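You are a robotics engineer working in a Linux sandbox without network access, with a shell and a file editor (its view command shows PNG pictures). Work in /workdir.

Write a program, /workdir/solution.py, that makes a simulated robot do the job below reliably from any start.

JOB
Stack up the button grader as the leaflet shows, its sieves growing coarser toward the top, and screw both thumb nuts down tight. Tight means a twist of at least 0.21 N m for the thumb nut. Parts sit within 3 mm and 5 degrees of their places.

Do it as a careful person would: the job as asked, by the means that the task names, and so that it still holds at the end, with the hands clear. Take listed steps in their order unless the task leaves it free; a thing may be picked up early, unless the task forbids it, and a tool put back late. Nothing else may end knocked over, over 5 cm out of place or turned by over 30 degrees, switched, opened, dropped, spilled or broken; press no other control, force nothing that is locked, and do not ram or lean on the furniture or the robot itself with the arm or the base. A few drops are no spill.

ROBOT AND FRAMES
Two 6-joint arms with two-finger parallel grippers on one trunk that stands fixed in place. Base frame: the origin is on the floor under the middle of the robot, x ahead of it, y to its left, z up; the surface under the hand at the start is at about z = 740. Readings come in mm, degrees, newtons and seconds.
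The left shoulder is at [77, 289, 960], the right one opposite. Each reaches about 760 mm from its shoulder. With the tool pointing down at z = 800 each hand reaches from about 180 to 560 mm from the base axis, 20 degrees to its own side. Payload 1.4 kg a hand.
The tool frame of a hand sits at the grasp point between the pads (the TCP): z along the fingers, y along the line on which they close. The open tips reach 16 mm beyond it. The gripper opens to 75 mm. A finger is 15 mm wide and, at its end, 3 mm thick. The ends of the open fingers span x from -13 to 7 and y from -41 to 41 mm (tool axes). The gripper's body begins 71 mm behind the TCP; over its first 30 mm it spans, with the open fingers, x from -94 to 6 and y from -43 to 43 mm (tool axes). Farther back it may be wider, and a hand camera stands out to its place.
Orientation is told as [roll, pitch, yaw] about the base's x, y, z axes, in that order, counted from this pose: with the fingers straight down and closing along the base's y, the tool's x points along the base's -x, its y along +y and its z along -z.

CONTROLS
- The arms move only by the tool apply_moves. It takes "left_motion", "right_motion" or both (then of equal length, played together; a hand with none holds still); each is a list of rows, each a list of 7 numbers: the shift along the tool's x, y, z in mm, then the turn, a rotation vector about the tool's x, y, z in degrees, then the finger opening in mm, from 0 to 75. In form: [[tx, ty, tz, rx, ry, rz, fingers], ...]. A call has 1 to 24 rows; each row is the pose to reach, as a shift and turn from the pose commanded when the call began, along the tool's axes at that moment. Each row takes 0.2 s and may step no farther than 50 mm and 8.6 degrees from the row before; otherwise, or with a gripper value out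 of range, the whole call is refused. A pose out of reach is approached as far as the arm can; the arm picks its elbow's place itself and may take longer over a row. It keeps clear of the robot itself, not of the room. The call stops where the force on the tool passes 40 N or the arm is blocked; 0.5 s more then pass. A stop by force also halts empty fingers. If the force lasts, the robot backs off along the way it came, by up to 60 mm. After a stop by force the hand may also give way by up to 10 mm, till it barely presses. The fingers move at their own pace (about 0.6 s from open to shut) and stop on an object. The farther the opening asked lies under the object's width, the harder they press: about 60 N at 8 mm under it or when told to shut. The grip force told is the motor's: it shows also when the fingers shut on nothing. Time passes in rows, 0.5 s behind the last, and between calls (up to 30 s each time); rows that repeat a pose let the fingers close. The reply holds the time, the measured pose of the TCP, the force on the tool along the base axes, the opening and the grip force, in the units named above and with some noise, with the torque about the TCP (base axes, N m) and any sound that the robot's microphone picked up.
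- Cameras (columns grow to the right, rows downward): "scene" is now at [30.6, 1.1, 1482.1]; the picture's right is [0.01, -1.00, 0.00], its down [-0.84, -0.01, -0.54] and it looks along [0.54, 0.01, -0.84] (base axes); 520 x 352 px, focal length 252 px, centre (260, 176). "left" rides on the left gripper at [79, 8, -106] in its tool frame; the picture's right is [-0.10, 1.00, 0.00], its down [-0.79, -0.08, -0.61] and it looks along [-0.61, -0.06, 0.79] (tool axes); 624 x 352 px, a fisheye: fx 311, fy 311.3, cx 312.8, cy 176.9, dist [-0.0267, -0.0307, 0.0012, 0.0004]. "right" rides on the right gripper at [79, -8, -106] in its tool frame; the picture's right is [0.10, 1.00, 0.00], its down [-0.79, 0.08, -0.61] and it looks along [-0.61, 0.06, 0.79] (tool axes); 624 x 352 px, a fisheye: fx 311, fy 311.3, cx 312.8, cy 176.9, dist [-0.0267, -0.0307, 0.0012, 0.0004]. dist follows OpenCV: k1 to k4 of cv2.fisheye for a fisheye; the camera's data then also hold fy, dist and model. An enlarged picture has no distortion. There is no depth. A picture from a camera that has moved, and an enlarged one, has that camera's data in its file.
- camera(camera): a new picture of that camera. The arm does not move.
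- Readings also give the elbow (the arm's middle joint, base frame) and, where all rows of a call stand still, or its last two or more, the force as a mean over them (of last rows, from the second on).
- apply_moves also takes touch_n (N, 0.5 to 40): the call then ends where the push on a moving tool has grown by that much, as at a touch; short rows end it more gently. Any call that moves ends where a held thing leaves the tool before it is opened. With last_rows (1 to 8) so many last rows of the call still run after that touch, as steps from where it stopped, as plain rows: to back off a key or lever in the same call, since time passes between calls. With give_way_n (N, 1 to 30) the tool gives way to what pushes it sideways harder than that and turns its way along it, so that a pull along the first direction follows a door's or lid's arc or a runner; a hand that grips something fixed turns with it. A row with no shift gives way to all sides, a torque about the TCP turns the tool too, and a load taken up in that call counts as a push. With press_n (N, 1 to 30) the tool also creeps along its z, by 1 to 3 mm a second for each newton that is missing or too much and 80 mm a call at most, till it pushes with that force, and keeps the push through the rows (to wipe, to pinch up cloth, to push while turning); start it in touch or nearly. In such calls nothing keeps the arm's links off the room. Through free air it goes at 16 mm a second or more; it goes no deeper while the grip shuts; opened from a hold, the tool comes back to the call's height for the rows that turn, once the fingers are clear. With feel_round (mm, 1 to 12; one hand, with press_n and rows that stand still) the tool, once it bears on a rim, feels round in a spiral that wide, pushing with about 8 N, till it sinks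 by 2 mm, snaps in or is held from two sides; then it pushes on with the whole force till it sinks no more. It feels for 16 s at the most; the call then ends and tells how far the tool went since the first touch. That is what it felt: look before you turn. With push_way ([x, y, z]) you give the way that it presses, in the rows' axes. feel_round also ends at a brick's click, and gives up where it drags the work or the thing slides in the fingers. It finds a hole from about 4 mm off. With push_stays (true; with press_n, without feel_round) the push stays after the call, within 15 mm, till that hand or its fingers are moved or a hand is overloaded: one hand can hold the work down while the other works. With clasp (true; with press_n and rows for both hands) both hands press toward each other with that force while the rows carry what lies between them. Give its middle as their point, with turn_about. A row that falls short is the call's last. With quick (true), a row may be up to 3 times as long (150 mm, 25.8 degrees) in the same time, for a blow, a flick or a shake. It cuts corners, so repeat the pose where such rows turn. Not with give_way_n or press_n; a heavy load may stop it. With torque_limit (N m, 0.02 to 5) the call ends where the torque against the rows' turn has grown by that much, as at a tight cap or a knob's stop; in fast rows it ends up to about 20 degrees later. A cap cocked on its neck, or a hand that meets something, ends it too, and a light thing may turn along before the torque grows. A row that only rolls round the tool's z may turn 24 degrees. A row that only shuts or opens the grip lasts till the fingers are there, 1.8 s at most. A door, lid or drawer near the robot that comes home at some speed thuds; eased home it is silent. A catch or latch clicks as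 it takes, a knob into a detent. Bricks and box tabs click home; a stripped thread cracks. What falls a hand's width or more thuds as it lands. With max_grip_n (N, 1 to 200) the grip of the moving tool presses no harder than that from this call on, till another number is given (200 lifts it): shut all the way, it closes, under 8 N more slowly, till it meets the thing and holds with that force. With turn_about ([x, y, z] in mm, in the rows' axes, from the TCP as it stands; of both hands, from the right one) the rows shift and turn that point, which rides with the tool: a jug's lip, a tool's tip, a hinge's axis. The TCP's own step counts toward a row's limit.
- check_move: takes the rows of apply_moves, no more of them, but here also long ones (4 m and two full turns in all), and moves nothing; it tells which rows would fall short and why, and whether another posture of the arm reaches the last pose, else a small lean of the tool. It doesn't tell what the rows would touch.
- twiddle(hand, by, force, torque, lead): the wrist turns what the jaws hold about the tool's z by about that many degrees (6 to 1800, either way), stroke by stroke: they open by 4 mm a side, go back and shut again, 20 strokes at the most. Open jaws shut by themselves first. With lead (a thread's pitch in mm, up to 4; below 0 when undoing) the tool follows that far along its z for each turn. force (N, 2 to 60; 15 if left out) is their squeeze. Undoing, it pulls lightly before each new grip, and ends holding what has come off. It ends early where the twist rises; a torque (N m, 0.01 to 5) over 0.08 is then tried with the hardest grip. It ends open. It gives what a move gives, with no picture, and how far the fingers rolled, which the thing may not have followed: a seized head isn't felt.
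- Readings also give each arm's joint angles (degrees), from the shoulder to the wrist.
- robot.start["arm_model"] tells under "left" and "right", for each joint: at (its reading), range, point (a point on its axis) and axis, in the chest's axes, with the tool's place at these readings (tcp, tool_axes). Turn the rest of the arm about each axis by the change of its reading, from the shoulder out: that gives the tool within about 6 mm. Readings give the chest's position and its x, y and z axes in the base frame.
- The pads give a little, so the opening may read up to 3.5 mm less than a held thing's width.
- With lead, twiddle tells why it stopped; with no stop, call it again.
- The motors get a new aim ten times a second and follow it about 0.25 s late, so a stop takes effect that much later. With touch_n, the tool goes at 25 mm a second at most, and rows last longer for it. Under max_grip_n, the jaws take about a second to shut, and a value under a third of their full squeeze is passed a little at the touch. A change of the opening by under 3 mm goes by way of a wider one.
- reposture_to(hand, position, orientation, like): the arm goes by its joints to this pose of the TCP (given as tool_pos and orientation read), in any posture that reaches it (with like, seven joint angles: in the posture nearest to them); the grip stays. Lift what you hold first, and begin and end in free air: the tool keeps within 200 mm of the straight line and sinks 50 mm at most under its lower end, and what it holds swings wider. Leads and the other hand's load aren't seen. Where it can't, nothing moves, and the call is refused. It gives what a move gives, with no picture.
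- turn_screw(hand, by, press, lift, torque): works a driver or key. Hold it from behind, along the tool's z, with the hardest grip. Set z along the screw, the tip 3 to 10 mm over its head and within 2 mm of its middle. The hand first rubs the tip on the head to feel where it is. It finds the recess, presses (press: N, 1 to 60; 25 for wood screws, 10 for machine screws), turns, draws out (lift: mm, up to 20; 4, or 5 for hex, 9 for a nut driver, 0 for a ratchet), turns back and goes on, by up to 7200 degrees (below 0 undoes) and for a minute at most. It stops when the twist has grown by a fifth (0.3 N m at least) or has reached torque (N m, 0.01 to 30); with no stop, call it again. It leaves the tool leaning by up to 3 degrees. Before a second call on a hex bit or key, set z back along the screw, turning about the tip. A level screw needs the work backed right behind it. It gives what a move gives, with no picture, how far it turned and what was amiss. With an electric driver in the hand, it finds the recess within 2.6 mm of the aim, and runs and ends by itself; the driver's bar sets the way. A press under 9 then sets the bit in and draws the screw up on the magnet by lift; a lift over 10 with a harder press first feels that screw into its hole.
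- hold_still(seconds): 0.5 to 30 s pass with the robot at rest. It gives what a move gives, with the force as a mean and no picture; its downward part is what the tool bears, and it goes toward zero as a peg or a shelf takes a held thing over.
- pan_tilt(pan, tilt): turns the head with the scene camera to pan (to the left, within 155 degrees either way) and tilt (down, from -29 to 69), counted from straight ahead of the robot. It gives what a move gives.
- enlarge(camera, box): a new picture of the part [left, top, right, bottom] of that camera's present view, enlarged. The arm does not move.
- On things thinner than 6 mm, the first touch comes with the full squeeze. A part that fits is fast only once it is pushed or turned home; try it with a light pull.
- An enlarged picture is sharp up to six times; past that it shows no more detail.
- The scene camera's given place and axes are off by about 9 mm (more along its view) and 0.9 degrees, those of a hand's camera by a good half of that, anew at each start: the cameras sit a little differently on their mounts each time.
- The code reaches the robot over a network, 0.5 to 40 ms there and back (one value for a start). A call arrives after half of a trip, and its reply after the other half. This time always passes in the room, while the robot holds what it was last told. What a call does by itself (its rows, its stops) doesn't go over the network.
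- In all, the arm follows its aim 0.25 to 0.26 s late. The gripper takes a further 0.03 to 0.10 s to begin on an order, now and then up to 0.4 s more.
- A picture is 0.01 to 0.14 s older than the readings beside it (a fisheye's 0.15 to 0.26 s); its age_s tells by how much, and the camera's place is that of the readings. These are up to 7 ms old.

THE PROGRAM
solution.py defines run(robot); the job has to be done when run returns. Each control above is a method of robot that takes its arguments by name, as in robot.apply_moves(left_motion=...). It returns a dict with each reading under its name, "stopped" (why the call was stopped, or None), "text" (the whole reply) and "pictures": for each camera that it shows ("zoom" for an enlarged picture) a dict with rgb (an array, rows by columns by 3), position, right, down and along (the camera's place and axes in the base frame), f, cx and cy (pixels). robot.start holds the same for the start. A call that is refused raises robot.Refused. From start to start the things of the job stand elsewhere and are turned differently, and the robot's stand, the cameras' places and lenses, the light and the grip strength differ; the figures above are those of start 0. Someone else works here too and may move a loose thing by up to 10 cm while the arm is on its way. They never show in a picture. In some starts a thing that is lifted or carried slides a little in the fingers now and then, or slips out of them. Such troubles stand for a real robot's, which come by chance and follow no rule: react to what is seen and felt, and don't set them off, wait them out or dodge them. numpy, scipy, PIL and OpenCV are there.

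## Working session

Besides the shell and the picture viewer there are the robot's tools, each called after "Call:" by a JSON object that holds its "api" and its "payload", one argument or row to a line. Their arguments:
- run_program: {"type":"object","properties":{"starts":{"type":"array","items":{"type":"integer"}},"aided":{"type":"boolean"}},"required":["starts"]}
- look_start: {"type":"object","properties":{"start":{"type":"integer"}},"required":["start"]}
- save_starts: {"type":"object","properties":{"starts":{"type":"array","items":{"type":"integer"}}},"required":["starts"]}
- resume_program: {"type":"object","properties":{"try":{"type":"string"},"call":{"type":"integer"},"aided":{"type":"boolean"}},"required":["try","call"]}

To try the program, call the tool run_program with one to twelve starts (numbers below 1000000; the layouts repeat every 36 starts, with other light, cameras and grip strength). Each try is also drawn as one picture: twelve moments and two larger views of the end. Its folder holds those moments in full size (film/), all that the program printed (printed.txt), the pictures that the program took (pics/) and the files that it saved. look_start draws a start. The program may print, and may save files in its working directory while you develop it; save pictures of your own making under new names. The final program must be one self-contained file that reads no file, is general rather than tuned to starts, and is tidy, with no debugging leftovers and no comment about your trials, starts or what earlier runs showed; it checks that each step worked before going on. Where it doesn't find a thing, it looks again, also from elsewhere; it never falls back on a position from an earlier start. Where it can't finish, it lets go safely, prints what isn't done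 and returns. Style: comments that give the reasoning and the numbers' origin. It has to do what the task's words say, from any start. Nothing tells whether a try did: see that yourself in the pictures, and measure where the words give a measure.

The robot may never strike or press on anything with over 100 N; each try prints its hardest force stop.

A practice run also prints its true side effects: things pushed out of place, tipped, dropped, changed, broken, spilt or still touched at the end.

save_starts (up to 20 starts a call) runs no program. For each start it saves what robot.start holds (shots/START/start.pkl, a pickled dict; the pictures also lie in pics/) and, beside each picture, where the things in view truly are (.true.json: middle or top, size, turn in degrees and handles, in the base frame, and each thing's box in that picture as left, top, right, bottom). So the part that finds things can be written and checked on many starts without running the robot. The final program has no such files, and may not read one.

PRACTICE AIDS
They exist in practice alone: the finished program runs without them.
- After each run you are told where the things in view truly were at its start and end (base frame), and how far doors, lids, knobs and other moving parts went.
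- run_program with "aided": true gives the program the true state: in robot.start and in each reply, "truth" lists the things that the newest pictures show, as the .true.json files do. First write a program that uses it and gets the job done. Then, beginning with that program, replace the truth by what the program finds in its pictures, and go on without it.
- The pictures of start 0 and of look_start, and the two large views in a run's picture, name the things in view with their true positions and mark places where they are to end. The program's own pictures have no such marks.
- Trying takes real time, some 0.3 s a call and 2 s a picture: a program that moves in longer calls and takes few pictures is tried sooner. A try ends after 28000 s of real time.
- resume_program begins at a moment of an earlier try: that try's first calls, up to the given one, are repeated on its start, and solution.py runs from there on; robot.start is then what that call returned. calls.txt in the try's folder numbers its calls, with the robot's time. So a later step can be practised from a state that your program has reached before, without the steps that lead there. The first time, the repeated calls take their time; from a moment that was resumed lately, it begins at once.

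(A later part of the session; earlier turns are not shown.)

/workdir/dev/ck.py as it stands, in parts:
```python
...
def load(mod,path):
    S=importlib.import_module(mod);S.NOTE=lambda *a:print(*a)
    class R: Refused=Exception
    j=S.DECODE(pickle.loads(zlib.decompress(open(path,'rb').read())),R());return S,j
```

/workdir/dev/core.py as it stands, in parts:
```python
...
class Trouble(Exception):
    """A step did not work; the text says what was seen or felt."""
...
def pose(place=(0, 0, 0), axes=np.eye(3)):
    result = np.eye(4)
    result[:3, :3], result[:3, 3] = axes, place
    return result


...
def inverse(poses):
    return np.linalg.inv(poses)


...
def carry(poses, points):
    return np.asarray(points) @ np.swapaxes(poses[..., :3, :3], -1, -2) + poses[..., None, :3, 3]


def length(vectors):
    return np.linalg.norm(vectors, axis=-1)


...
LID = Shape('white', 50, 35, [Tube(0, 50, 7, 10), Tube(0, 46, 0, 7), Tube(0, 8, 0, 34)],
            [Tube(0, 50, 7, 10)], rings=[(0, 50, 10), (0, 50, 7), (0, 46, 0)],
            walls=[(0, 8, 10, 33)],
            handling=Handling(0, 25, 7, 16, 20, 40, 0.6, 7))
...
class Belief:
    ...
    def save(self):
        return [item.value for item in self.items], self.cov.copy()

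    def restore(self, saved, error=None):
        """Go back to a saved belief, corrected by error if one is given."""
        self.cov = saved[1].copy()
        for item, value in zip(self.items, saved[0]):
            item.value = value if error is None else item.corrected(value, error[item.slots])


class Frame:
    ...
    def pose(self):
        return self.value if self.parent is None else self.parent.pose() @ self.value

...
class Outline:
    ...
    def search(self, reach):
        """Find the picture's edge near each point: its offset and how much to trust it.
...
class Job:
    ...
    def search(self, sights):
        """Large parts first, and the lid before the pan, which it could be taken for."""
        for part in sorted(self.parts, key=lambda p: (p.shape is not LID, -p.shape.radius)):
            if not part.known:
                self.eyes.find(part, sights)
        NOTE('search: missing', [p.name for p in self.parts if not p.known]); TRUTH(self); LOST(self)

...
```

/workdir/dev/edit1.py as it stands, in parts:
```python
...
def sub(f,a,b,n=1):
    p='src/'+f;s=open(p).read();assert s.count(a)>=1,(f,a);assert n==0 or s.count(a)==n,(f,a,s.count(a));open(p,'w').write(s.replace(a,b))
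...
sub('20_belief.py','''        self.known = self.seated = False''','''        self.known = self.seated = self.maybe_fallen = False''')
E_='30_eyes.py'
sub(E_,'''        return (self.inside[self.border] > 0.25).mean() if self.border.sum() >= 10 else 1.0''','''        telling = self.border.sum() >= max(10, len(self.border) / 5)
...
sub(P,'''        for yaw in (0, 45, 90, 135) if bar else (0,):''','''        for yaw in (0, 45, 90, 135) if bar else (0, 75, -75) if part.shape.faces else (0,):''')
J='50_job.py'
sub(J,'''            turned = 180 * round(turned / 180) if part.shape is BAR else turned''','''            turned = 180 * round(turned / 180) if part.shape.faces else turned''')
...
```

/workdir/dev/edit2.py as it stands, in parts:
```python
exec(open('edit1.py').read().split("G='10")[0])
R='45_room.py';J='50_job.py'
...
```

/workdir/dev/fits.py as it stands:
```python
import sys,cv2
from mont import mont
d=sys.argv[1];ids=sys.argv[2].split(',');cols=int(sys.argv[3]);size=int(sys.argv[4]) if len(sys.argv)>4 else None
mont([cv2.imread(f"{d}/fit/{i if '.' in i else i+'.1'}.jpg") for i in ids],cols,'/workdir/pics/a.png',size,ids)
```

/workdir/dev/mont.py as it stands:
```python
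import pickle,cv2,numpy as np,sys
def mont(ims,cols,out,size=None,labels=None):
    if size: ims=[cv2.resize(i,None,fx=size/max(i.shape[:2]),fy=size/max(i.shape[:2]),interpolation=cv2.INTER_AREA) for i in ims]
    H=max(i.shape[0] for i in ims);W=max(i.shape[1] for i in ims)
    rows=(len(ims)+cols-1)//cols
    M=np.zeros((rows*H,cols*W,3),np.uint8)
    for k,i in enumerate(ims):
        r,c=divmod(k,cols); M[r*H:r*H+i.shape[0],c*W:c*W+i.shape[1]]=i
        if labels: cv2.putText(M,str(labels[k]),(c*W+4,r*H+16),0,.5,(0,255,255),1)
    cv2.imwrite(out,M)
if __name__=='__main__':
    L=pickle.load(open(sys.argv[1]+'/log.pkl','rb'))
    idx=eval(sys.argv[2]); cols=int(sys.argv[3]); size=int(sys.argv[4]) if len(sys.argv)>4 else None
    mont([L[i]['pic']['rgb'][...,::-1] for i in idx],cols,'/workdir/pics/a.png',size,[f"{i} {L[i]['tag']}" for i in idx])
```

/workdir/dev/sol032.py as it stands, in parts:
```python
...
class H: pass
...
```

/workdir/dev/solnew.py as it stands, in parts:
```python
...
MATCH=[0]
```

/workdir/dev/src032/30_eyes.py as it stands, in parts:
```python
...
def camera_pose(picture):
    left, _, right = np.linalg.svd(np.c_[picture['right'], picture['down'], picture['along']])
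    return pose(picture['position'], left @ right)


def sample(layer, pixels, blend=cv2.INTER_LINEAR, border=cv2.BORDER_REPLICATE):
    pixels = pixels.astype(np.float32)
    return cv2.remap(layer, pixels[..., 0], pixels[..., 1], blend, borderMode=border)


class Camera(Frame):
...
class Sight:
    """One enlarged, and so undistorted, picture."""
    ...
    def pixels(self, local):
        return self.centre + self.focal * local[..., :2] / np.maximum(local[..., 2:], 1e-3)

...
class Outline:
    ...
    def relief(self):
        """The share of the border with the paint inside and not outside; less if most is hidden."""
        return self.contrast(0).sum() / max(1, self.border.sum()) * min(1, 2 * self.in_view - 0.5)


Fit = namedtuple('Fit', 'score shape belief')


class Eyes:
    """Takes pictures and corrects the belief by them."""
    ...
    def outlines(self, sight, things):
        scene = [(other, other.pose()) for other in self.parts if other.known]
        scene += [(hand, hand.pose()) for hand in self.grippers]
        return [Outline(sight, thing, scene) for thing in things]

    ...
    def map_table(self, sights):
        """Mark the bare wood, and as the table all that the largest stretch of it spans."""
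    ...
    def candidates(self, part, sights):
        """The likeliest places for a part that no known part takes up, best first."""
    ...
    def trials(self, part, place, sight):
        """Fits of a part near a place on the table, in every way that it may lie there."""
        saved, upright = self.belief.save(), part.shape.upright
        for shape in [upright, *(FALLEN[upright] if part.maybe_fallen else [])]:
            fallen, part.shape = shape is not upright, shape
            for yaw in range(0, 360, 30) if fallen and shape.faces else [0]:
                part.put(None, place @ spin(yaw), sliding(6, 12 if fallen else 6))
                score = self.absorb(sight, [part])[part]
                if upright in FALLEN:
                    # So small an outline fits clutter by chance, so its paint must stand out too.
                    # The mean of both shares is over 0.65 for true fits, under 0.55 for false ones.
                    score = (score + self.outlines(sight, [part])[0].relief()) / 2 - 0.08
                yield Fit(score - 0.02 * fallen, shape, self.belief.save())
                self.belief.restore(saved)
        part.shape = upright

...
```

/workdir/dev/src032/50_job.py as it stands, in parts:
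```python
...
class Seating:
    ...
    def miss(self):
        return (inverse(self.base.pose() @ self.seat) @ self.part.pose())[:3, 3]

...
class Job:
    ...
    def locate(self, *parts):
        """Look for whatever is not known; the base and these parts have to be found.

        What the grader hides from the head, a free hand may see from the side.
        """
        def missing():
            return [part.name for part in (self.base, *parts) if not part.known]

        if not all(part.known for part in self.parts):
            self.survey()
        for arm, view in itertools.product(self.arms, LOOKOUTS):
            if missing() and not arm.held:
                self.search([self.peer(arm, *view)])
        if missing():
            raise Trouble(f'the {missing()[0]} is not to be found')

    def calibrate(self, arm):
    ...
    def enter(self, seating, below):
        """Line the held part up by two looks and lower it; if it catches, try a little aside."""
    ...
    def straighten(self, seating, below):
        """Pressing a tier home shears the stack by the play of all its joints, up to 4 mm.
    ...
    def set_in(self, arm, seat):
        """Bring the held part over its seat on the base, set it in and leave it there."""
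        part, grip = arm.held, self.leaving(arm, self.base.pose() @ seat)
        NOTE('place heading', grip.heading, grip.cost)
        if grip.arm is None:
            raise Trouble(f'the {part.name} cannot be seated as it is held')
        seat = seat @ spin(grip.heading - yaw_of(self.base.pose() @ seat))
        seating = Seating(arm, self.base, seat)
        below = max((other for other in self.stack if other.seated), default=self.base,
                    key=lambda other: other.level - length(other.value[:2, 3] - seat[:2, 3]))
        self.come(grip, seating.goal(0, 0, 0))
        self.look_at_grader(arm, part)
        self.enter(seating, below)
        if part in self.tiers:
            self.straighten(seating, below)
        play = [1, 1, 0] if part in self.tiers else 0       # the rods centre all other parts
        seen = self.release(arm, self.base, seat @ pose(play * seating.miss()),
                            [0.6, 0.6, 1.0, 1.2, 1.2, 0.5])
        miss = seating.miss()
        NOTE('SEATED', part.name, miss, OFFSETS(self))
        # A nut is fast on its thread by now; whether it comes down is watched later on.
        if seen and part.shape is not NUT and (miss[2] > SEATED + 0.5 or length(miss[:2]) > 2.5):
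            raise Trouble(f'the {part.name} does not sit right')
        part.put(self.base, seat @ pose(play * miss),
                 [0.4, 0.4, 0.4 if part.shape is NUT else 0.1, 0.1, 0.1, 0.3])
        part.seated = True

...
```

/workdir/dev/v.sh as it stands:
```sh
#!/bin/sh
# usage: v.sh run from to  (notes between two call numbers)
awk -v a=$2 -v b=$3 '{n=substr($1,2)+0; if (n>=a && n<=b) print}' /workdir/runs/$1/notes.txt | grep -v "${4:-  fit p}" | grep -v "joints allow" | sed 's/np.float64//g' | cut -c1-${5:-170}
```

```bash
cd /workdir/dev; export OMP_NUM_THREADS=1 OPENBLAS_NUM_THREADS=1; ./v.sh 032_start117 0 30 'zzzz' 200 | head -60; cat mk.sh t_survey.py mk_surveys.py; ls ../snaps | head -80; grep -l leant ../runs/032_*/notes.txt
```

```text
[11 4s]   fit p8.1 scene f=1301 lid=0.52
[11 4s] settle lid [496. 214.] {0: 0.52}
[12 4s]   fit p9.1 scene f=1301 lid=0.90
[12 4s] settle lid [ 328. -182.] {0: 0.9}
[13 4s]   fit p10.1 scene f=909 base=0.96
[13 4s] settle base [624.  70.] {0: 0.96}
[14 4s]   fit p11.1 scene f=1301 clam=0.95
[14 4s] settle clamp bar [464.  66.] {0: 0.95}
[15 4s]   fit p12.1 scene f=1301 catc=0.56
[15 4s] settle catch pan [504. 214.] {0: 0.56}
[16 4s]   fit p13.1 scene f=1301 catc=0.39
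[16 4s] settle catch pan [ 786. -270.] {0: 0.39}
[17 4s]   fit p14.1 scene f=1301 catc=0.23
[17 4s] settle catch pan [448.  98.] {0: 0.23}
[18 4s]   fit p15.1 scene f=1301 catc=0.17
[18 4s] settle catch pan [424.  38.] {0: 0.17}
[19 4s]   fit p16.1 scene f=1301 catc=0.33
[19 4s] settle catch pan [780. 172.] {0: 0.33}
[20 4s]   fit p17.1 scene f=1301 catc=0.23
[20 4s] settle catch pan [492. 346.] {0: 0.23}
[21 4s]   fit p18.1 scene f=1301 catc=0.36
[21 4s] settle catch pan [762.   2.] {0: 0.36}
[22 4s]   fit p19.1 scene f=1303 pink=0.82
[22 4s] settle pink sieve [656. 230.] {0: 0.82}
[23 4s]   fit p20.1 scene f=1301 teal=0.82
[23 4s] settle teal sieve [ 494. -162.] {0: 0.82}
[24 4s]   fit p21.1 scene f=1301 oran=0.79
[24 4s] settle orange sieve [366. 256.] {0: 0.79}
[25 4s]   fit p22.1 scene f=1301 purp=0.81
[25 4s] settle purple sieve [ 662. -178.] {0: 0.81}
[26 4s]   fit p23.1 scene f=1301 thum=0.75
[26 4s] settle thumb nut [340. 138.] {0: 0.78}
[27 4s]   fit p24.1 scene f=1303 thum=0.70
[27 4s] settle thumb nut [306.  28.] {0: 0.74}
[28 4s]   fit p25.1 scene f=1301 coll=0.95
[28 4s] settle collar [448. -80.] {0: 0.89}
[29 4s]   fit p26.1 scene f=1301 coll=0.97
[29 4s] settle collar [358. -44.] {0: 0.91}
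[29 4s] search: missing []
[29 4s]   err base(-8.7,-19.6,-0.5) catc(177.1,377.9,0.5) pink(-5.8,-20.8,0.5) teal(-13.2,-14.8,0.5) oran(-4.2,-15.5,0.5) purp(-14.0,-19.1,0.5) lid(-201.7,-418.8,0.5) clam(-8.3,-15.5,-0.0) coll(-10.9,
#!/bin/sh
cd /workdir/dev; cat src/*.py harness.py | sed 's/^                yield place$/                MATCH[0]=match[k,i,j]; yield place/' > solnew.py; echo "MATCH=[0]" >> solnew.py
import sys,pickle,glob,importlib,numpy as np,cv2
S=importlib.import_module(sys.argv[1]);S.NOTE=lambda *a:0;S.Eyes.absorb=S._absorb
TN={'base':'grader base','lid':'grader lid'}
for f in sorted(glob.glob('/workdir/snaps/s_*.pkl'))[int(sys.argv[2])::2]:
    start,log=pickle.load(open(f,'rb'))
    class R: Refused=Exception
    R.start=start;j=S.Job(R())
    pic=[r for n,k,r in log if n=='camera'][0]['pictures']['scene']
    cam=S.Camera(j.belief,'scene',pic,None,S.camera_pose(pic),[6,6,10,.7,.7,.7])
    zs=[r for n,k,r in log if n=='enlarge'];sights=[S.Sight(r['pictures']['zoom'],cam) for r in zs[:6]]
    T={}
    for r in [start]+zs[:6]:
        for t in r.get('truth',[]): T[(t['name'],tuple(np.round(t['centre'],-1)))]=t
    if not T: continue
    j.eyes.map_table(sights);out=[];cam.value=S.shifted(cam.value,np.random.default_rng(1).normal(size=3)*[8,8,0] if len(sys.argv)>3 else np.array([-7.,3,0]))
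    for p in sorted(j.parts,key=lambda p:(p.shape is not S.LID,-p.shape.radius)):
        ts=[t for t in T.values() if t['name']==TN.get(p.name,p.name)];best=None;row=[]
        for c in j.eyes.candidates(p,sights):
            d=min(S.length(c[:2,3]-t['centre'][:2]) for t in ts)
            row.append((S.MATCH[0],d<45,c))
        tr=[r for r in row if r[1]];fa=[r for r in row if not r[1]]
        a=tr[0][0] if tr else 0;b=fa[0][0] if fa else 0
        if a<0.4 or a-b<0.15: out.append(f"{p.name[:4]} {a:.2f}/{b:.2f}"+(f"@{fa[0][2][0,3]:.0f},{fa[0][2][1,3]:.0f}" if fa else ''))
        if tr: p.value=tr[0][2];p.known=True
    print(f[17:-4],' '.join(out),flush=True)
import pickle,glob,os
for d in sorted(glob.glob('/workdir/runs/0[23]*')):
    o='/workdir/snaps/s_'+os.path.basename(d)+'.pkl'
    if os.path.basename(d)<'027' or '029' in d or os.path.exists(o) or not os.path.exists(d+'/log.pkl'): continue
    s,l=pickle.load(open(d+'/log.pkl','rb'));pickle.dump((s,l[:60]),open(o,'wb'))
023_start1.pkl
023_start2.pkl
023_start7.pkl
027_start39.pkl
027_start40.pkl
027_start41.pkl
027_start42.pkl
027_start43.pkl
027_start44.pkl
027_start45.pkl
027_start47.pkl
027_start49.pkl
027_start51.pkl
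027_start52.pkl
027_start55.pkl
dr_023_start1.pkl
dr_023_start2.pkl
dr_023_start7.pkl
f_030_start111.pkl
f_030_start113.pkl
f_030_start115.pkl
f_030_start116.pkl
f_030_start119.pkl
f_030_start121.pkl
f_030_start123.pkl
f_030_start124.pkl
routes_028_start40.pkl
routes_028_start45.pkl
routes_028_start55.pkl
routes_028_start72.pkl
routes_028_start73.pkl
routes_028_start74.pkl
routes_028_start78.pkl
routes_028_start82.pkl
routes_028_start84.pkl
routes_028_start86.pkl
routes_028_start89.pkl
routes_028_start90.pkl
s3_027_start39.pkl
s3_027_start40.pkl
s3_027_start41.pkl
s3_027_start42.pkl
s3_027_start43.pkl
s3_027_start44.pkl
s3_027_start47.pkl
s3_027_start49.pkl
s3_027_start51.pkl
s3_027_start52.pkl
s3_027_start55.pkl
s_027_start39.pkl
s_027_start40.pkl
s_027_start41.pkl
s_027_start42.pkl
s_027_start43.pkl
s_027_start44.pkl
s_027_start45.pkl
s_027_start47.pkl
s_027_start49.pkl
s_027_start51.pkl
s_027_start52.pkl
s_027_start55.pkl
s_028_start40.pkl
s_028_start45.pkl
s_028_start55.pkl
s_028_start72.pkl
s_028_start73.pkl
s_028_start74.pkl
s_028_start78.pkl
s_028_start82.pkl
s_028_start84.pkl
s_028_start86.pkl
s_028_start89.pkl
s_028_start90.pkl
s_030_start111.pkl
s_030_start113.pkl
s_030_start115.pkl
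s_030_start116.pkl
s_030_start119.pkl
s_030_start121.pkl
s_030_start123.pkl
```

```bash
cd /workdir/dev; export OMP_NUM_THREADS=1 OPENBLAS_NUM_THREADS=1; python3 fits.py ../runs/032_start117 8.1,9.1,12.1 3 520
```

```text
(no output)
```

View /workdir/pics/a.png

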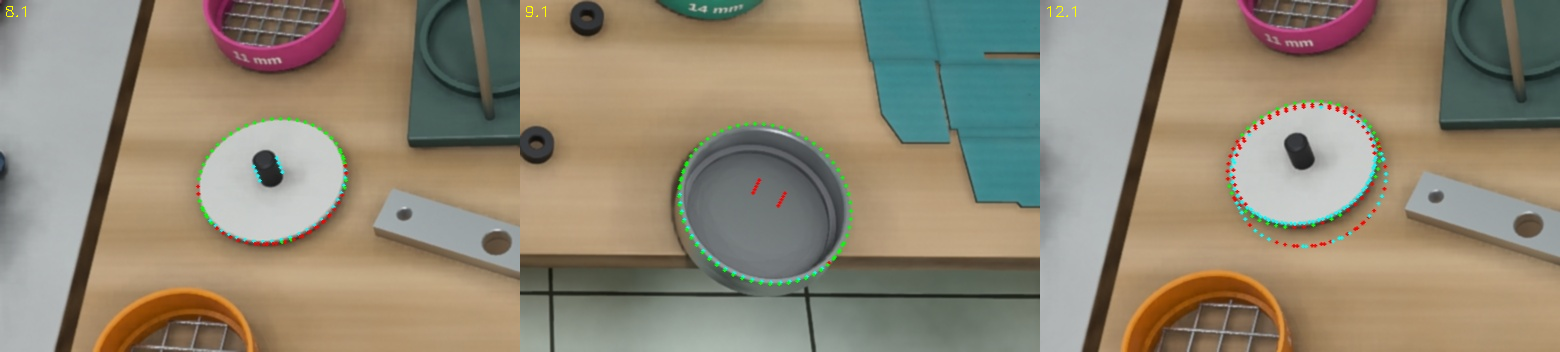

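```bash
cd /workdir/dev; export OMP_NUM_THREADS=1 OPENBLAS_NUM_THREADS=1; grep -n "TROUBLE" ../runs/032_*/notes.txt | cut -c1-150; n=$(grep "does not sit right" ../runs/032_start112/notes.txt | head -1 | sed 's/\[\([0-9]*\) .*/\1/'); ./v.sh 032_start112 $((n-22)) $((n+40)) 'zzzz' 190; cat t_settle.py chk_settle.py
```

```text
../runs/032_start109/notes.txt:1071:[870 1456s] TROUBLE the right arm stopped: stopped in row 7 (right hand): the held thing left the tool; the comman
../runs/032_start109/notes.txt:1162:[922 1537s] TROUBLE the left arm stopped: stopped in row 7 (left hand): the held thing left the tool; the commande
../runs/032_start112/notes.txt:397:[247 377s] TROUBLE the purple sieve does not sit right
../runs/032_start117/notes.txt:148:[117 204s] TROUBLE the base is not where it was seen
../runs/032_start117/notes.txt:208:[157 279s] TROUBLE the catch pan is not where it was seen
../runs/032_start117/notes.txt:234:[179 300s] TROUBLE the catch pan is not where it was seen
../runs/032_start117/notes.txt:319:[242 360s] TROUBLE the catch pan is not to be found
../runs/032_start117/notes.txt:368:[279 392s] TROUBLE the catch pan is not where it was seen
../runs/032_start117/notes.txt:451:[341 451s] TROUBLE the catch pan is not to be found
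../runs/032_start117/notes.txt:534:[401 505s] TROUBLE the catch pan is not to be found
../runs/032_start117/notes.txt:617:[461 560s] TROUBLE the catch pan is not to be found
../runs/032_start127/notes.txt:869:[706 1156s] TROUBLE the right arm stopped: stopped in row 4 (right hand): the held thing left the tool; the command
../runs/032_start127/notes.txt:928:[724 1187s] TROUBLE the thumb nut is not where it was seen
[225 350s]   fit p68.1 right f=391 base=0.84
[225 350s]   fit p68.2 right f=391 base=0.84
[225 350s]   fit p68.3 right f=391 base=0.84
[225 350s]   fit p68.4 right f=391 purp=0.86
[225 350s]   fit p68.5 right f=391 pink=0.79 teal=0.81 oran=0.85 lid=0.75
[225 350s] seen base purp pink teal oran lid [ 1.1   0.92 11.95]
[225 350s]   err base(1.2,1.6,-0.2) oran(0.4,1.9,-0.2) purp(0.2,2.0,0.8)
[226 352s] down 2.0 [ 0.6  -1.03  0.92] [2.1, 1.4, 3.6]
[227 353s] down -1.5 [ 0.78 -1.34  1.22] [6.7, 4.5, 0.0]
[228 358s] wiggled [ 1.24 -1.21  1.14] [-7.2, -6.2, -1.8]
[230 359s]   fit p69.1 right f=386 base=0.80
[230 359s]   fit p69.2 right f=386 base=0.80
[230 359s]   fit p69.3 right f=386 base=0.83
[230 359s]   fit p69.4 right f=386 purp=0.89
[230 359s]   fit p69.5 right f=386 pink=0.92 teal=0.88 oran=0.79 lid=0.87
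[230 359s] down seen [ 2.14 -2.09  1.77]
[230 359s]   err base(0.3,1.7,-0.1) oran(-0.5,1.6,-0.1) purp(0.1,2.3,-0.4 t1)
[233 362s]   fit p70.1 right f=391 base=0.74
[233 362s]   fit p70.2 right f=391 base=0.72
[233 362s]   fit p70.3 right f=391 base=0.85
[233 362s]   fit p70.4 right f=391 purp=0.83
[233 362s]   fit p70.5 right f=391 purp=0.83
[233 362s]   fit p70.6 right f=391 purp=0.82
[233 362s]   fit p70.7 right f=391 catc=0.30 pink=0.37 teal=0.89 oran=0.93 lid=0.78
[233 362s]   fit p70.8 right f=391 teal=0.87 oran=0.85 lid=0.78
[233 362s] straightened [-1.07  1.05] [-2.5   0.75  1.59]
[233 362s]   err base(1.5,1.6,-0.2) oran(1.7,3.3,-0.1) purp(0.4,2.1,1.4)
[236 365s]   fit p71.1 right f=386 base=0.71
[236 365s]   fit p71.2 right f=386 base=0.68
[236 365s]   fit p71.3 right f=386 base=0.58
[236 365s]   fit p71.4 right f=386 purp=0.85
[236 365s]   fit p71.5 right f=386 catc=0.30 pink=0.75 teal=0.70 oran=0.94 lid=0.82
[236 365s]   fit p71.6 right f=386 pink=0.64 teal=0.70 oran=0.94 lid=0.84
[236 365s] straightened [0.18 0.67] [ 2.83 -1.71  5.7 ]
[236 365s]   err base(0.0,1.3,-0.2) oran(-0.2,2.0,-0.1) purp(-0.1,1.7,-0.5 t1)
[239 368s]   fit p72.1 right f=391 base=0.87
[239 368s]   fit p72.2 right f=391 purp=0.91
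[239 368s]   fit p72.3 right f=391 catc=0.30 pink=0.78 teal=0.85 oran=0.68 lid=0.81
[239 368s]   fit p72.4 right f=391 pink=0.78 teal=0.80 oran=0.68 lid=0.81
[239 368s] straightened [-1.24  1.53] [-0.34  1.63  1.57]
[239 368s]   err base(1.4,1.5,-0.2) oran(1.6,1.9,-0.1) purp(0.8,2.1,1.4)
[242 371s]   fit p73.1 right f=387 base=0.46
[242 371s]   fit p73.2 right f=387 base=0.79
[242 371s]   fit p73.3 right f=387 base=0.48
[242 371s]   fit p73.4 right f=387 purp=0.86
[242 371s]   fit p73.5 right f=387 catc=1.00 pink=0.81 teal=0.84 oran=0.93 lid=0.30
[242 371s]   fit p73.6 right f=387 catc=1.00 pink=0.80 teal=0.84 oran=0.93
[242 371s] straightened [-1.07  0.71] [ 4.   -0.6   7.96]
[242 371s]   err base(-0.1,1.0,-0.2) oran(-0.4,1.6,-0.1) purp(-0.6,1.9,-0.2 t1)
[246 375s]   fit p74.1 right f=404 base=0.88
[246 375s]   fit p74.2 right f=404 teal=0.81 oran=0.90 purp=0.56 lid=0.69
[246 375s] released purple sieve True [ 0.44 -0.03  2.83 -2.38 -3.64  0.  ]
[246 375s]   err base(0.2,1.5,-0.1) purp(0.2,2.2,-0.4 t5)
[247 377s] SEATED purple sieve [ 4.42 -0.48  2.83] ca[ 1. -1.] pi[2. 0.] te[1. 0.] or[0. 1.] pu[2. 2.]
[247 377s] TROUBLE the purple sieve does not sit right
[247 377s] CHECKPOINT 247
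[247 377s] PICK purple sieve 1.3 left 41 ((-40.0), (86.82399804136298), array([ 0., -0., -0.]))
[255 401s]   fit p75.1 left f=398 base=0.94
[255 401s]   fit p75.2 left f=398 oran=0.89 purp=0.96
[258 403s]   fit p76.1 left f=386 base=0.95
[258 403s]   fit p76.2 left f=386 oran=0.90 purp=0.97
[259 406s]     landed [ 0.9   0.81 -1.16  0.18  0.04 -0.14]
[260 408s] gripped purple sieve 3.6 33.6 [ 0.74  1.59 -1.23  0.36  0.12  0.06]
[260 408s]   err purp(-0.5,3.5,0.3 t5)
[263 411s]   fit p77.1 left f=404 base=0.58
[263 411s]   fit p77.2 left f=404 base=0.59
[263 411s]   fit p77.3 left f=404 base=0.89
[263 411s]   fit p77.4 left f=404 purp=0.89
[263 411s]   fit p77.5 left f=404 oran=0.51
[263 411s] in hand True [ 0.34 -0.38  1.3   0.05  0.26 -0.05]
[263 411s]   err purp(-0.6,1.5,-1.1 t4)
[263 411s] place heading -48.0 0.06
[266 414s]   fit p78.1 left f=313 base=0.45
[266 414s]   fit p78.2 left f=313 base=0.45
[266 414s]   fit p78.3 left f=313 base=0.45
[266 414s]   fit p78.4 left f=313 purp=0.84
[266 414s]   fit p78.5 left f=313 purp=0.84
[266 414s]   fit p78.6 left f=313 purp=0.84
[266 414s]   fit p78.7 left f=313 oran=0.85
[269 417s]   fit p79.1 left f=404 base=0.92
[269 417s]   fit p79.2 left f=404 purp=0.92
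[269 417s]   fit p79.3 left f=404 oran=0.37
[269 417s]   fit p79.4 left f=404 
[269 417s] seen base purp oran! [ 3.54  1.46 27.93]
[269 417s]   err base(0.2,2.3,-0.1) oran(-0.1,4.9,-0.1) purp(-0.4,3.0,-0.2 t1)
[270 420s]     landed [-1.49  1.54 -2.78  0.28  0.23  0.23]
[272 422s]     landed [-0.66  1.14 -1.55  0.26  0.41 -0.  ]
[274 424s]   fit p80.1 left f=406 base=0.92
[274 424s]   fit p80.2 left f=406 purp=0.89
[274 424s]   fit p80.3 left f=406 oran=0.47
[274 424s]   fit p80.4 left f=406 
[274 424s] seen base purp oran! [ 1.55 -0.32 14.47]
[274 424s]   err base(0.2,2.4,-0.1) oran(-0.1,4.9,-0.1) purp(-0.0,3.2,0.3)
[275 426s] down 2.0 [1.42 1.01 5.21] [0.1, -0.1, 2.2]
[276 430s] wiggled [-2.26 -0.88  0.18] [-6.3, 5.2, -0.3]
[277 431s] down -1.5 [ 0.07 -0.78  0.56] [-0.8, -0.6, 1.1]
[279 432s]   fit p81.1 left f=406 base=0.95
[279 432s]   fit p81.2 left f=406 purp=0.97
[279 432s]   fit p81.3 left f=406 teal=0.85 oran=0.70
[279 432s] down seen [ 0.83 -0.21  0.6 ]
[279 432s]   err base(-0.5,2.5,-0.1) oran(-0.6,2.0,-0.1) purp(-0.2,1.9,-0.5)
[283 436s]   fit p82.1 left f=411 base=0.98
[283 436s]   fit p82.2 left f=411 oran=0.82 purp=0.92
[283 436s] released purple sieve True [ 0.25  0.04 -0.14 -0.03  0.03  0.  ]
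[283 436s]   err base(-0.4,2.3,-0.1) purp(0.1,1.9,-0.3)
[284 438s] SEATED purple sieve [ 0.66 -0.02 -0.14] ca[ 1. -1.] pi[1. 0.] te[0. 0.] or[0. 0.] pu[0. 0.]
[284 438s] CHECKPOINT 284
[284 438s] PICK lid 0.98 left 41 ((-16.0), 60, array([ 0., -0., -0.]))
import sys,pickle,zlib,glob,importlib,numpy as np,cv2
S=importlib.import_module(sys.argv[1]);L=[];S.NOTE=lambda *a:L.append(a);S.Eyes.absorb=S._absorb
class R: Refused=Exception
for f in sorted(glob.glob('/workdir/snaps/f_*.pkl'))[int(sys.argv[2])::2]:
    for e in pickle.load(open(f,'rb')):
        if e['kind']!='settle': continue
        j=S.DECODE(pickle.loads(zlib.decompress(e['job'])),R());p=j.parts[e['part']]
        if p.shape.upright not in S.FALLEN: continue
        cam={'scene':j.scene,'left':j.arms[0].camera,'right':j.arms[1].camera}[e['cam']]
        sight=S.Sight(e['picture'],cam);place=e['place']
        T=min([t for t in e['truth'] if t['name']==p.name],key=lambda t:S.length(place[:3,3]-t['centre']))
        true=T['tilt'] if S.length(place[:3,3]-T['centre'])<35 else None
        j.eyes.settle(p,place,sight)
        print(f[-7:-4],e['n'],e['cam'],p.name[:4],'true',true,L[-1][2],p.known,flush=True)
import re,ast
for l in open('/tmp/s.txt'):
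    m=re.match(r'(\d+) (\d+) (\w+) (\w+) true (\S+) (\{.*\}) (\w+)',l)
    if not m: print(l);continue
    d=ast.literal_eval(m[6]);t=m[5];b=max(d,key=d.get);v=sorted(d.values())
    if t=='None':
        if v[-1]>0.48: print('FALSE',l.strip())
    else:
        t=int(float(t));t=0 if (m[4]=='coll' and t==180) else t
        if v[-1]<0.65 or (m[3]!='scene' and (abs(b-t)>5 or v[-1]-v[-2]<0.12)): print('TRUE',l.strip())
```

```bash
cd /workdir; python3 - <<'E'
import glob,re,numpy as np
rows=[]
for f in sorted(glob.glob('runs/03[012]_*/notes.txt')+glob.glob('runs/028_*/notes.txt')):
    last=None;k=0
    for l in open(f):
        if 'down seen' in l: last=None;k=0
        m=re.search(r'straightened \[.*?\] \[(.*?)\]',l)
        if m: last=[float(x) for x in m[1].split()];k+=1
        m=re.search(r'SEATED (\w+) .*?\[(.*?)\]',l)
        if m and last: rows.append((f[5:17],m[1],k,last,[float(x) for x in m[2].split()])); last=None
print(len(rows))
for r in rows:
    if r[3][2]>2.2 or r[2]>=3: print(r)
E
```

```text
101
('028_start72/', 'orange', 3, [0.15, 0.8, 1.51], [0.03, 1.07, 0.18])
('028_start73/', 'orange', 3, [0.39, -0.61, 2.28], [0.5, -0.36, 0.45])
('028_start73/', 'purple', 3, [-0.74, 0.08, 4.05], [-0.41, 0.41, 0.83])
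('028_start74/', 'pink', 3, [0.95, 0.07, 0.68], [1.11, 0.05, 0.28])
('028_start84/', 'lid', 2, [0.47, 0.77, 2.55], [0.55, 0.71, 0.49])
('028_start90/', 'lid', 3, [-0.82, 0.87, 1.07], [-0.76, 0.67, 0.39])
('030_start115', 'lid', 3, [-1.01, 0.1, 1.28], [-1.04, -0.06, 0.24])
('030_start119', 'purple', 1, [0.33, 0.34, 2.63], [0.39, 0.68, 0.57])
('030_start123', 'teal', 3, [-0.24, 0.74, 0.94], [-0.19, 0.57, 0.49])
('031_start113', 'teal', 3, [0.41, 0.08, 0.71], [0.46, 0.18, 0.32])
('031_start116', 'pink', 3, [-0.23, -0.51, 0.72], [-0.11, -0.54, 0.52])
('031_start116', 'teal', 4, [0.76, 0.07, 1.91], [0.64, -0.08, 0.19])
('031_start119', 'lid', 4, [-0.95, -0.15, 0.42], [-0.92, -0.21, 0.19])
('031_start121', 'orange', 4, [-0.57, -1.0, 1.33], [-0.64, -0.97, 0.15])
('032_start108', 'teal', 3, [0.58, 0.43, 3.17], [0.21, 0.42, -0.17])
('032_start112', 'purple', 4, [4.0, -0.6, 7.96], [4.42, -0.48, 2.83])
('032_start114', 'catch', 4, [-2.19, -1.17, 1.08], [-2.05, -0.69, 0.76])
('032_start119', 'lid', 3, [-0.73, -0.61, 1.32], [-0.65, -0.56, 0.41])
```

```bash
cd /workdir/dev; export OMP_NUM_THREADS=1 OPENBLAS_NUM_THREADS=1; cat > edit3.py <<'E'
exec(open('edit1.py').read().split("G='10")[0])
sub('30_eyes.py','''                    score = (score + self.outlines(sight, [part])[0].relief()) / 2 - 0.08
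''','''                    score = (score + self.outlines(sight, [part])[0].relief()) / 2 - 0.08
                if upright is LID:      # from above, its own edges are fainter than the pan's
                    score = min(score + 0.1, self.outlines(sight, [part])[0].knob())
''')
sub('30_eyes.py','''

Fit = namedtuple''','''
    def knob(self):
        """How much darker a lid's middle is than its disc: about 1.5, and 0 for the pan."""
        spots = [(0, 0, 26), (30, 0, 10), (-30, 0, 10), (0, 30, 10), (0, -30, 10)]
        light = sample(self.sight.tone, self.sight.pixels(carry(self.seen, spots))[None])[0, :, 2]
        return np.median(light[1:]) - light[0]


Fit = namedtuple''')
sub('50_job.py','''        if missing():
            raise Trouble(f'the {missing()[0]} is not to be found')
''','''        lost = missing()
        if lost:        # it may have been taken for another part, so all are sought anew next time
            for part in self.stack:
                part.known &= part.parent is not None
            raise Trouble(f'the {lost[0]} is not to be found')
''')
sub('50_job.py','''            self.straighten(seating, below)
''','''            self.straighten(seating, below)
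            if seating.miss()[2] > 5:       # that has drawn its 7 mm spigot nearly out again
                self.enter(seating, below)
''')
E
python3 edit3.py && ./mk.sh && python3 mk_surveys.py; cat t_re.py; cat > t_lid.py <<'E'
# offline: the lid's trials on the lid's and the pan's close pictures of each first survey
import sys,pickle,glob,importlib,numpy as np,cv2
S=importlib.import_module('solnew');S.NOTE=lambda *a:0;S.Eyes.absorb=S._absorb
for f in sorted(glob.glob('/workdir/snaps/s_*.pkl'))[int(sys.argv[1])::2]:
    start,log=pickle.load(open(f,'rb'))
    class R: Refused=Exception
    R.start=start;j=S.Job(R())
    pic=[r for n,k,r in log if n=='camera'][0]['pictures']['scene']
    cam=S.Camera(j.belief,'scene',pic,None,S.camera_pose(pic),[6,6,10,.7,.7,.7])
    zs=[r for n,k,r in log if n=='enlarge' and k['camera']=='scene'];sights=[S.Sight(r['pictures']['zoom'],cam) for r in zs[:6]]
    T={}
    for r in [start]+zs[:6]:
        for t in r.get('truth',[]): T[t['name']]=t
    if not T: continue
    j.eyes.map_table(sights);lid=j.parts[6];out=[]
    close=[S.Sight(r['pictures']['zoom'],cam) for r in zs[6:30]]
    for c in j.eyes.candidates(lid,sights):
        who=min(T.values(),key=lambda t:S.length(c[:2,3]-t['centre'][:2]));who=who['name'][-3:] if S.length(c[:2,3]-who['centre'][:2])<50 else '?'
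        loc=S.carry(S.inverse(cam.pose()),[c[:3,3]])
        s=min(close,key=lambda s:S.length(s.pixels(loc)[0]-s.size/2))
        if S.length(s.pixels(loc)[0]-s.size/2)>90: out.append(f'{who} m{S.MATCH[0]:.2f} -');continue
        saved=j.belief.save();m=S.MATCH[0]
        fit=list(j.eyes.trials(lid,c,s))[0];j.belief.restore(fit.belief);k=j.eyes.outlines(s,[lid])[0].knob();j.belief.restore(saved)
        out.append(f'{who} m{m:.2f} s{fit.score:.2f} k{k:.2f}')
    print(f[17:-4],' | '.join(out[:3]),flush=True)
E
(python3 t_lid.py 0 > /tmp/a.txt & python3 t_lid.py 1 > /tmp/b.txt; wait); sort /tmp/a.txt /tmp/b.txt
```

```text
import sys,pickle,os,importlib,numpy as np
S=importlib.import_module(sys.argv[1])
class Done(BaseException): pass
class Fake:
    class Refused(Exception): pass
    def __init__(s,d): s.start,s.log=pickle.load(open(d,'rb'));s.i=0
    def __getattr__(s,name):
        def f(**k):
            if s.i>=int(sys.argv[3]) or s.log[s.i][0]!=name: raise Done()
            print(s.i,name,k.get('box'),s.log[s.i][1].get('box'))
            r=s.log[s.i][2];s.i+=1
            return r
        return f
S.NOTE=lambda *a:print(*a);S.Eyes.absorb=S._absorb
_c=S.Eyes.candidates
def c(self,p,s):
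    for q in _c(self,p,s): print('   cand',p.name,S.MATCH[0],q[:2,3]); yield q
S.Eyes.candidates=c
try: S.Job(Fake('/workdir/snaps/s_'+sys.argv[2]+'.pkl')).do()
except Done: pass
027_start39 lid m0.95 s0.67 k1.14 | pan m0.28 s-0.10 k-0.10 | ? m0.25 -
027_start40 lid m0.95 s1.02 k1.10 | pan m0.42 s-0.10 k-0.10 | ? m0.24 -
027_start41 lid m0.94 s0.99 k0.99 | pan m0.38 s-0.08 k-0.08 | bar m0.24 s0.27 k0.27
027_start42 lid m0.93 s0.10 k1.11 | pan m0.38 s-0.09 k-0.09 | ? m0.25 s0.00 k0.00
027_start43 lid m0.95 s0.10 k1.02 | pan m0.38 s-0.08 k-0.08 | ? m0.20 s0.40 k0.73
027_start44 lid m0.94 s0.81 k1.03 | pan m0.30 s-0.10 k-0.10 | ? m0.22 s0.23 k0.23
027_start45 lid m0.93 s0.97 k1.03 | pan m0.33 s-0.06 k-0.06 | bar m0.20 s0.19 k0.19
027_start47 lid m0.93 s0.98 k1.09 | pan m0.34 s-0.11 k-0.11 | ? m0.21 -
027_start49 lid m0.94 s1.02 k1.05 | pan m0.42 s-0.08 k-0.08 | ? m0.23 s0.05 k0.05
027_start51 lid m0.94 s0.84 k0.92 | pan m0.40 s-0.08 k-0.08 | ? m0.23 s0.26 k0.26
027_start52 lid m0.94 s0.95 k1.07 | pan m0.34 s-0.09 k-0.09 | ? m0.21 -
027_start55 lid m0.94 s0.80 k0.98 | pan m0.36 s-0.09 k-0.09 | ? m0.22 -
028_start40 lid m0.95 s1.07 k1.09 | pan m0.42 s-0.10 k-0.10 | ? m0.24 -
028_start45 lid m0.94 s0.97 k1.03 | pan m0.34 s-0.06 k-0.06 | bar m0.20 s0.19 k0.19
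028_start55 lid m0.94 s0.77 k0.98 | pan m0.37 s-0.08 k-0.08 | ? m0.22 -
028_start72 lid m0.94 s0.96 k1.12 | pan m0.39 s-0.02 k-0.02 | lar m0.24 s0.45 k0.91
028_start73 lid m0.92 s0.10 k0.97 | pan m0.28 s-0.09 k-0.09 | ? m0.19 -
028_start74 lid m0.94 s0.74 k1.16 | pan m0.34 s-0.08 k-0.08 | ? m0.23 -
028_start78 lid m0.94 s0.85 k1.05 | pan m0.37 s-0.10 k-0.10 | bar m0.20 s0.16 k0.16
028_start82 lid m0.94 s0.84 k1.06 | pan m0.41 s-0.02 k-0.02 | ? m0.23 -
028_start84 lid m0.95 s0.62 k0.99 | pan m0.36 s-0.08 k-0.08 | ? m0.24 -
028_start86 lid m0.93 s1.00 k1.09 | pan m0.29 s-0.09 k-0.09 | ? m0.21 -
028_start89 lid m0.95 s0.99 k1.13 | pan m0.40 s-0.09 k-0.09 | ? m0.24 -
028_start90 lid m0.94 s0.94 k1.00 | pan m0.30 s-0.11 k-0.11 | ? m0.25 -
030_start111 lid m0.95 s0.77 k1.03 | pan m0.28 s-0.10 k-0.10 | ? m0.22 -
030_start113 lid m0.94 s1.02 k1.06 | pan m0.37 s-0.05 k-0.05 | ? m0.23 -
030_start115 lid m0.94 s0.50 k1.09 | pan m0.39 s-0.10 k-0.10 | ? m0.21 -
030_start116 lid m0.94 s0.87 k1.09 | pan m0.31 s-0.07 k-0.07 | ? m0.24 s0.21 k0.21
030_start119 lid m0.95 s1.10 k1.14 | pan m0.33 s-0.10 k-0.10 | ? m0.24 -
030_start121 lid m0.94 s0.10 k1.00 | pan m0.41 s-0.08 k-0.08 | ? m0.26 s-0.03 k-0.03
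030_start123 lid m0.94 s0.95 k0.95 | pan m0.39 s-0.04 k-0.04 | ? m0.22 s-0.01 k-0.01
030_start124 lid m0.94 s0.98 k1.08 | pan m0.33 s-0.09 k-0.09 | ? m0.20 -
031_start109 lid m0.95 s1.07 k1.07 | pan m0.31 s-0.14 k-0.14 | ? m0.21 -
031_start113 lid m0.94 s1.02 k1.06 | pan m0.37 s-0.05 k-0.05 | ? m0.23 -
031_start116 lid m0.93 s0.98 k1.10 | pan m0.31 s-0.07 k-0.07 | ? m0.24 s0.19 k0.19
031_start119 lid m0.95 s1.10 k1.14 | pan m0.33 s-0.11 k-0.11 | ? m0.23 -
031_start121 lid m0.94 s0.10 k1.00 | pan m0.41 s-0.08 k-0.08 | ? m0.26 s-0.02 k-0.02
031_start123 lid m0.94 s0.94 k0.94 | pan m0.39 s-0.04 k-0.04 | ? m0.22 s-0.01 k-0.01
031_start124 lid m0.94 s0.98 k1.08 | pan m0.33 s-0.09 k-0.09 | ? m0.20 -
031_start126 lid m0.94 s0.91 k1.09 | pan m0.35 s-0.12 k-0.12 | ? m0.20 -
032_start108 lid m0.94 s0.84 k1.11 | pan m0.38 s-0.00 k-0.00 | ? m0.23 -
032_start109 lid m0.95 s1.07 k1.07 | pan m0.32 s-0.15 k-0.15 | ? m0.21 -
032_start110 lid m0.95 s0.10 k0.92 | pan m0.32 s-0.09 k-0.09 | ? m0.20 -
032_start112 lid m0.94 s0.93 k1.07 | pan m0.34 s-0.07 k-0.07 | ? m0.23 -
032_start114 lid m0.94 s0.99 k0.99 | pan m0.29 s-0.09 k-0.09 | ? m0.24 -
032_start116 lid m0.94 s0.83 k1.08 | pan m0.31 s-0.07 k-0.07 | ? m0.24 s0.22 k0.22
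032_start117 lid m0.91 s0.59 k0.97 | pan m0.33 s-0.07 k-0.07 | ? m0.17 s0.16 k0.16
032_start119 lid m0.95 s1.09 k1.14 | pan m0.33 s-0.11 k-0.11 | ? m0.24 -
032_start126 lid m0.95 s0.92 k1.09 | pan m0.35 s-0.12 k-0.12 | ? m0.20 -
032_start127 lid m0.94 s0.91 k1.36 | pan m0.27 s-0.12 k-0.12 | ? m0.24 -
```

```bash
cd /workdir/dev; export OMP_NUM_THREADS=1 OPENBLAS_NUM_THREADS=1; for r in 032_start110 031_start121 028_start73 027_start42; do grep -m3 -E "lid" ../runs/$r/notes.txt | cut -c1-100; done; cat > /tmp/d.py <<'E'
import sys,pickle,glob,importlib,numpy as np,cv2
sys.path.insert(0,'/workdir/dev')
S=importlib.import_module('solnew');S.H.dir='/tmp';S.NOTE=lambda *a:print(*a)
ims=[]
for n in ['032_start110','031_start121','030_start115']:
    start,log=pickle.load(open(f'/workdir/snaps/s_{n}.pkl','rb'))
    class R: Refused=Exception
    R.start=start;j=S.Job(R())
    pic=[r for n,k,r in log if n=='camera'][0]['pictures']['scene']
    cam=S.Camera(j.belief,'scene',pic,None,S.camera_pose(pic),[6,6,10,.7,.7,.7])
    zs=[r for n,k,r in log if n=='enlarge' and k['camera']=='scene'];sights=[S.Sight(r['pictures']['zoom'],cam) for r in zs[:6]]
    j.eyes.map_table(sights);lid=j.parts[6]
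    close=[S.Sight(r['pictures']['zoom'],cam) for r in zs[6:30]]
    c=next(j.eyes.candidates(lid,sights));loc=S.carry(S.inverse(cam.pose()),[c[:3,3]])
    s=min(close,key=lambda s:S.length(s.pixels(loc)[0]-s.size/2));print(close.index(s),c[:2,3])
    list(j.eyes.trials(lid,c,s));ims.append(cv2.imread('/tmp/fit/0.1.jpg'))
cv2.imwrite('/workdir/pics/a.png',np.hstack(ims))
E
python3 /tmp/d.py
```

```text
[11 4s]   fit p8.1 scene f=1461 lid=0.82
[11 4s] settle lid [470. 234.] {0: 0.82}
[22 4s]   err base(-1.7,2.8,-0.5) catc(-0.7,1.9,0.5) pink(-2.2,3.2,0.5) teal(-0.5,2.3,0.5) oran(-1.6
[11 4s]   fit p8.1 scene f=1313 lid=0.80
[11 4s] settle lid {0: 0.8}
[22 4s]   err base(-14.6,1.4,-0.5) catc(-13.4,-1.2,0.5) pink(-16.9,2.2,0.5) teal(-13.5,0.5,0.5) oran
[11 4s]   fit p8.1 scene f=1531 lid=0.68
[22 4s]   err base(-13.8,-15.3,-0.5) catc(-18.0,-11.9,0.5) pink(-10.4,-17.4,0.5) teal(-17.6,-13.7,0.
[26 19s]   fit p20.5 left f=485 base=0.95 pink=0.82 oran=0.86 lid=1.00 clam=0.96 coll=0.88
[11 4s]   fit p8.1 scene f=1309 lid=1.00
[22 4s]   err base(10.8,-1.8,-0.5) catc(6.7,1.2,0.5) pink(13.3,-2.7,0.5) teal(7.9,-1.5,0.5) oran(13.
[26 18s]   fit p20.2 left f=485 base=0.94 pink=0.93 oran=0.91 lid=0.88 clam=1.00 coll=0.83 thum=1.00
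0 [470. 234.]
  fit p0.1 scene f=1461 lid=0.00
0 [500. 206.]
  fit p0.1 scene f=1313 lid=0.00
0 [458. 152.]
  fit p0.1 scene f=1599 lid=0.40
```

View /workdir/pics/a.png

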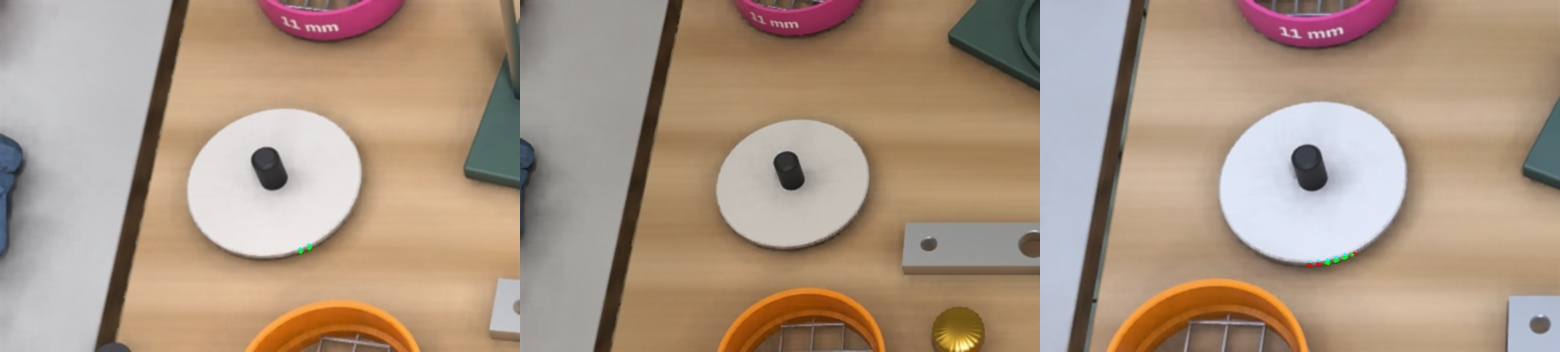

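```bash
cd /workdir/dev; export OMP_NUM_THREADS=1 OPENBLAS_NUM_THREADS=1; sed -i 's/than its disc: about 1.5, and 0 for the pan/than its disc: about 1, and 0 for the pan/' src/30_eyes.py; ./mk.sh; sed -i 's/j.eyes.map_table(sights);lid/j.eyes.grippers=[];j.eyes.map_table(sights);lid/' t_lid.py; (python3 t_lid.py 0 > /tmp/a.txt & python3 t_lid.py 1 > /tmp/b.txt; wait); sort /tmp/a.txt /tmp/b.txt | awk '{print $4}' | sort | head -8 | tr '\n' ' '; cat x_drop.py | head -40
```

```text
s0.70 s0.72 s0.72 s0.78 s0.79 s0.82 s0.84 s0.84 
_fit = Job.fit
DICE = np.random.default_rng(5)
def fit(self, part):
    if part.shape in FALLEN and not getattr(part, 'dropped', 0):
        part.dropped = 1
        self.locate(part)
        up = part.shape; dice = np.random.default_rng(int(abs(part.pose()[0, 3]) * 1000))
        grip = cheapest(self.room.best_end(a, part, hold_pose(up.handling, 50), part.pose()) for a in self.arms)
        if grip.cost < 3:
            self.pick(part, grip); arm = grip.arm
            lie = FALLEN[up][0] if up is COLLAR or dice.random() < .55 else FALLEN[up][2]
            part.shape = lie; part.maybe_fallen = True
            part.put(arm.hand, part.value @ spin(180) @ inverse(lie.lie), SLIDE)
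            spots = self.planner.spots(part, [self.base.pose()])[:300]
            for _ in range(400):
                place = faced(spots[dice.integers(len(spots))], [dice.uniform(0, 360)])[0]
                if self.leaving(arm, place).cost < 2.5: break
            else: place = None
            if place is not None:
                NOTE('XDROP', part.name, round(tilt_of(lie.lie)), place[:2, 3], yaw_of(place))
                if dice.random() < .5:
                    self.set_down(arm, place)
                    if part.known and dice.random() < .7:      # any yaw, anywhere
                        for _ in range(30):
                            place = faced(spots[dice.integers(len(spots))], [dice.uniform(0, 360)])[0]
                            g = self.room.best_grip(part, [part.pose(), place], rough=True)
                            if g.cost < 2.5:
                                NOTE('XMOVE', place[:2, 3], yaw_of(place)); self.pick(part, g); self.set_down(g.arm, place); break
                else:
                    g = self.leaving(arm, place); self.come(g, place @ g.hold)
                    h = dice.uniform(10, 50); NOTE('XFALL', h)
                    arm.go(raised(place @ g.hold, h)); arm.grip(50); arm.call('hold_still', seconds=2); arm.leave()
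                    arm.held = None
                part.shape, part.known = up, False
                part.put(None, levelled(part.pose()), np.zeros(6))
                NOTE('XDONE')
            else:
                part.shape = up; part.maybe_fallen = False
                part.put(arm.hand, part.value @ lie.lie @ spin(180), SLIDE)
```

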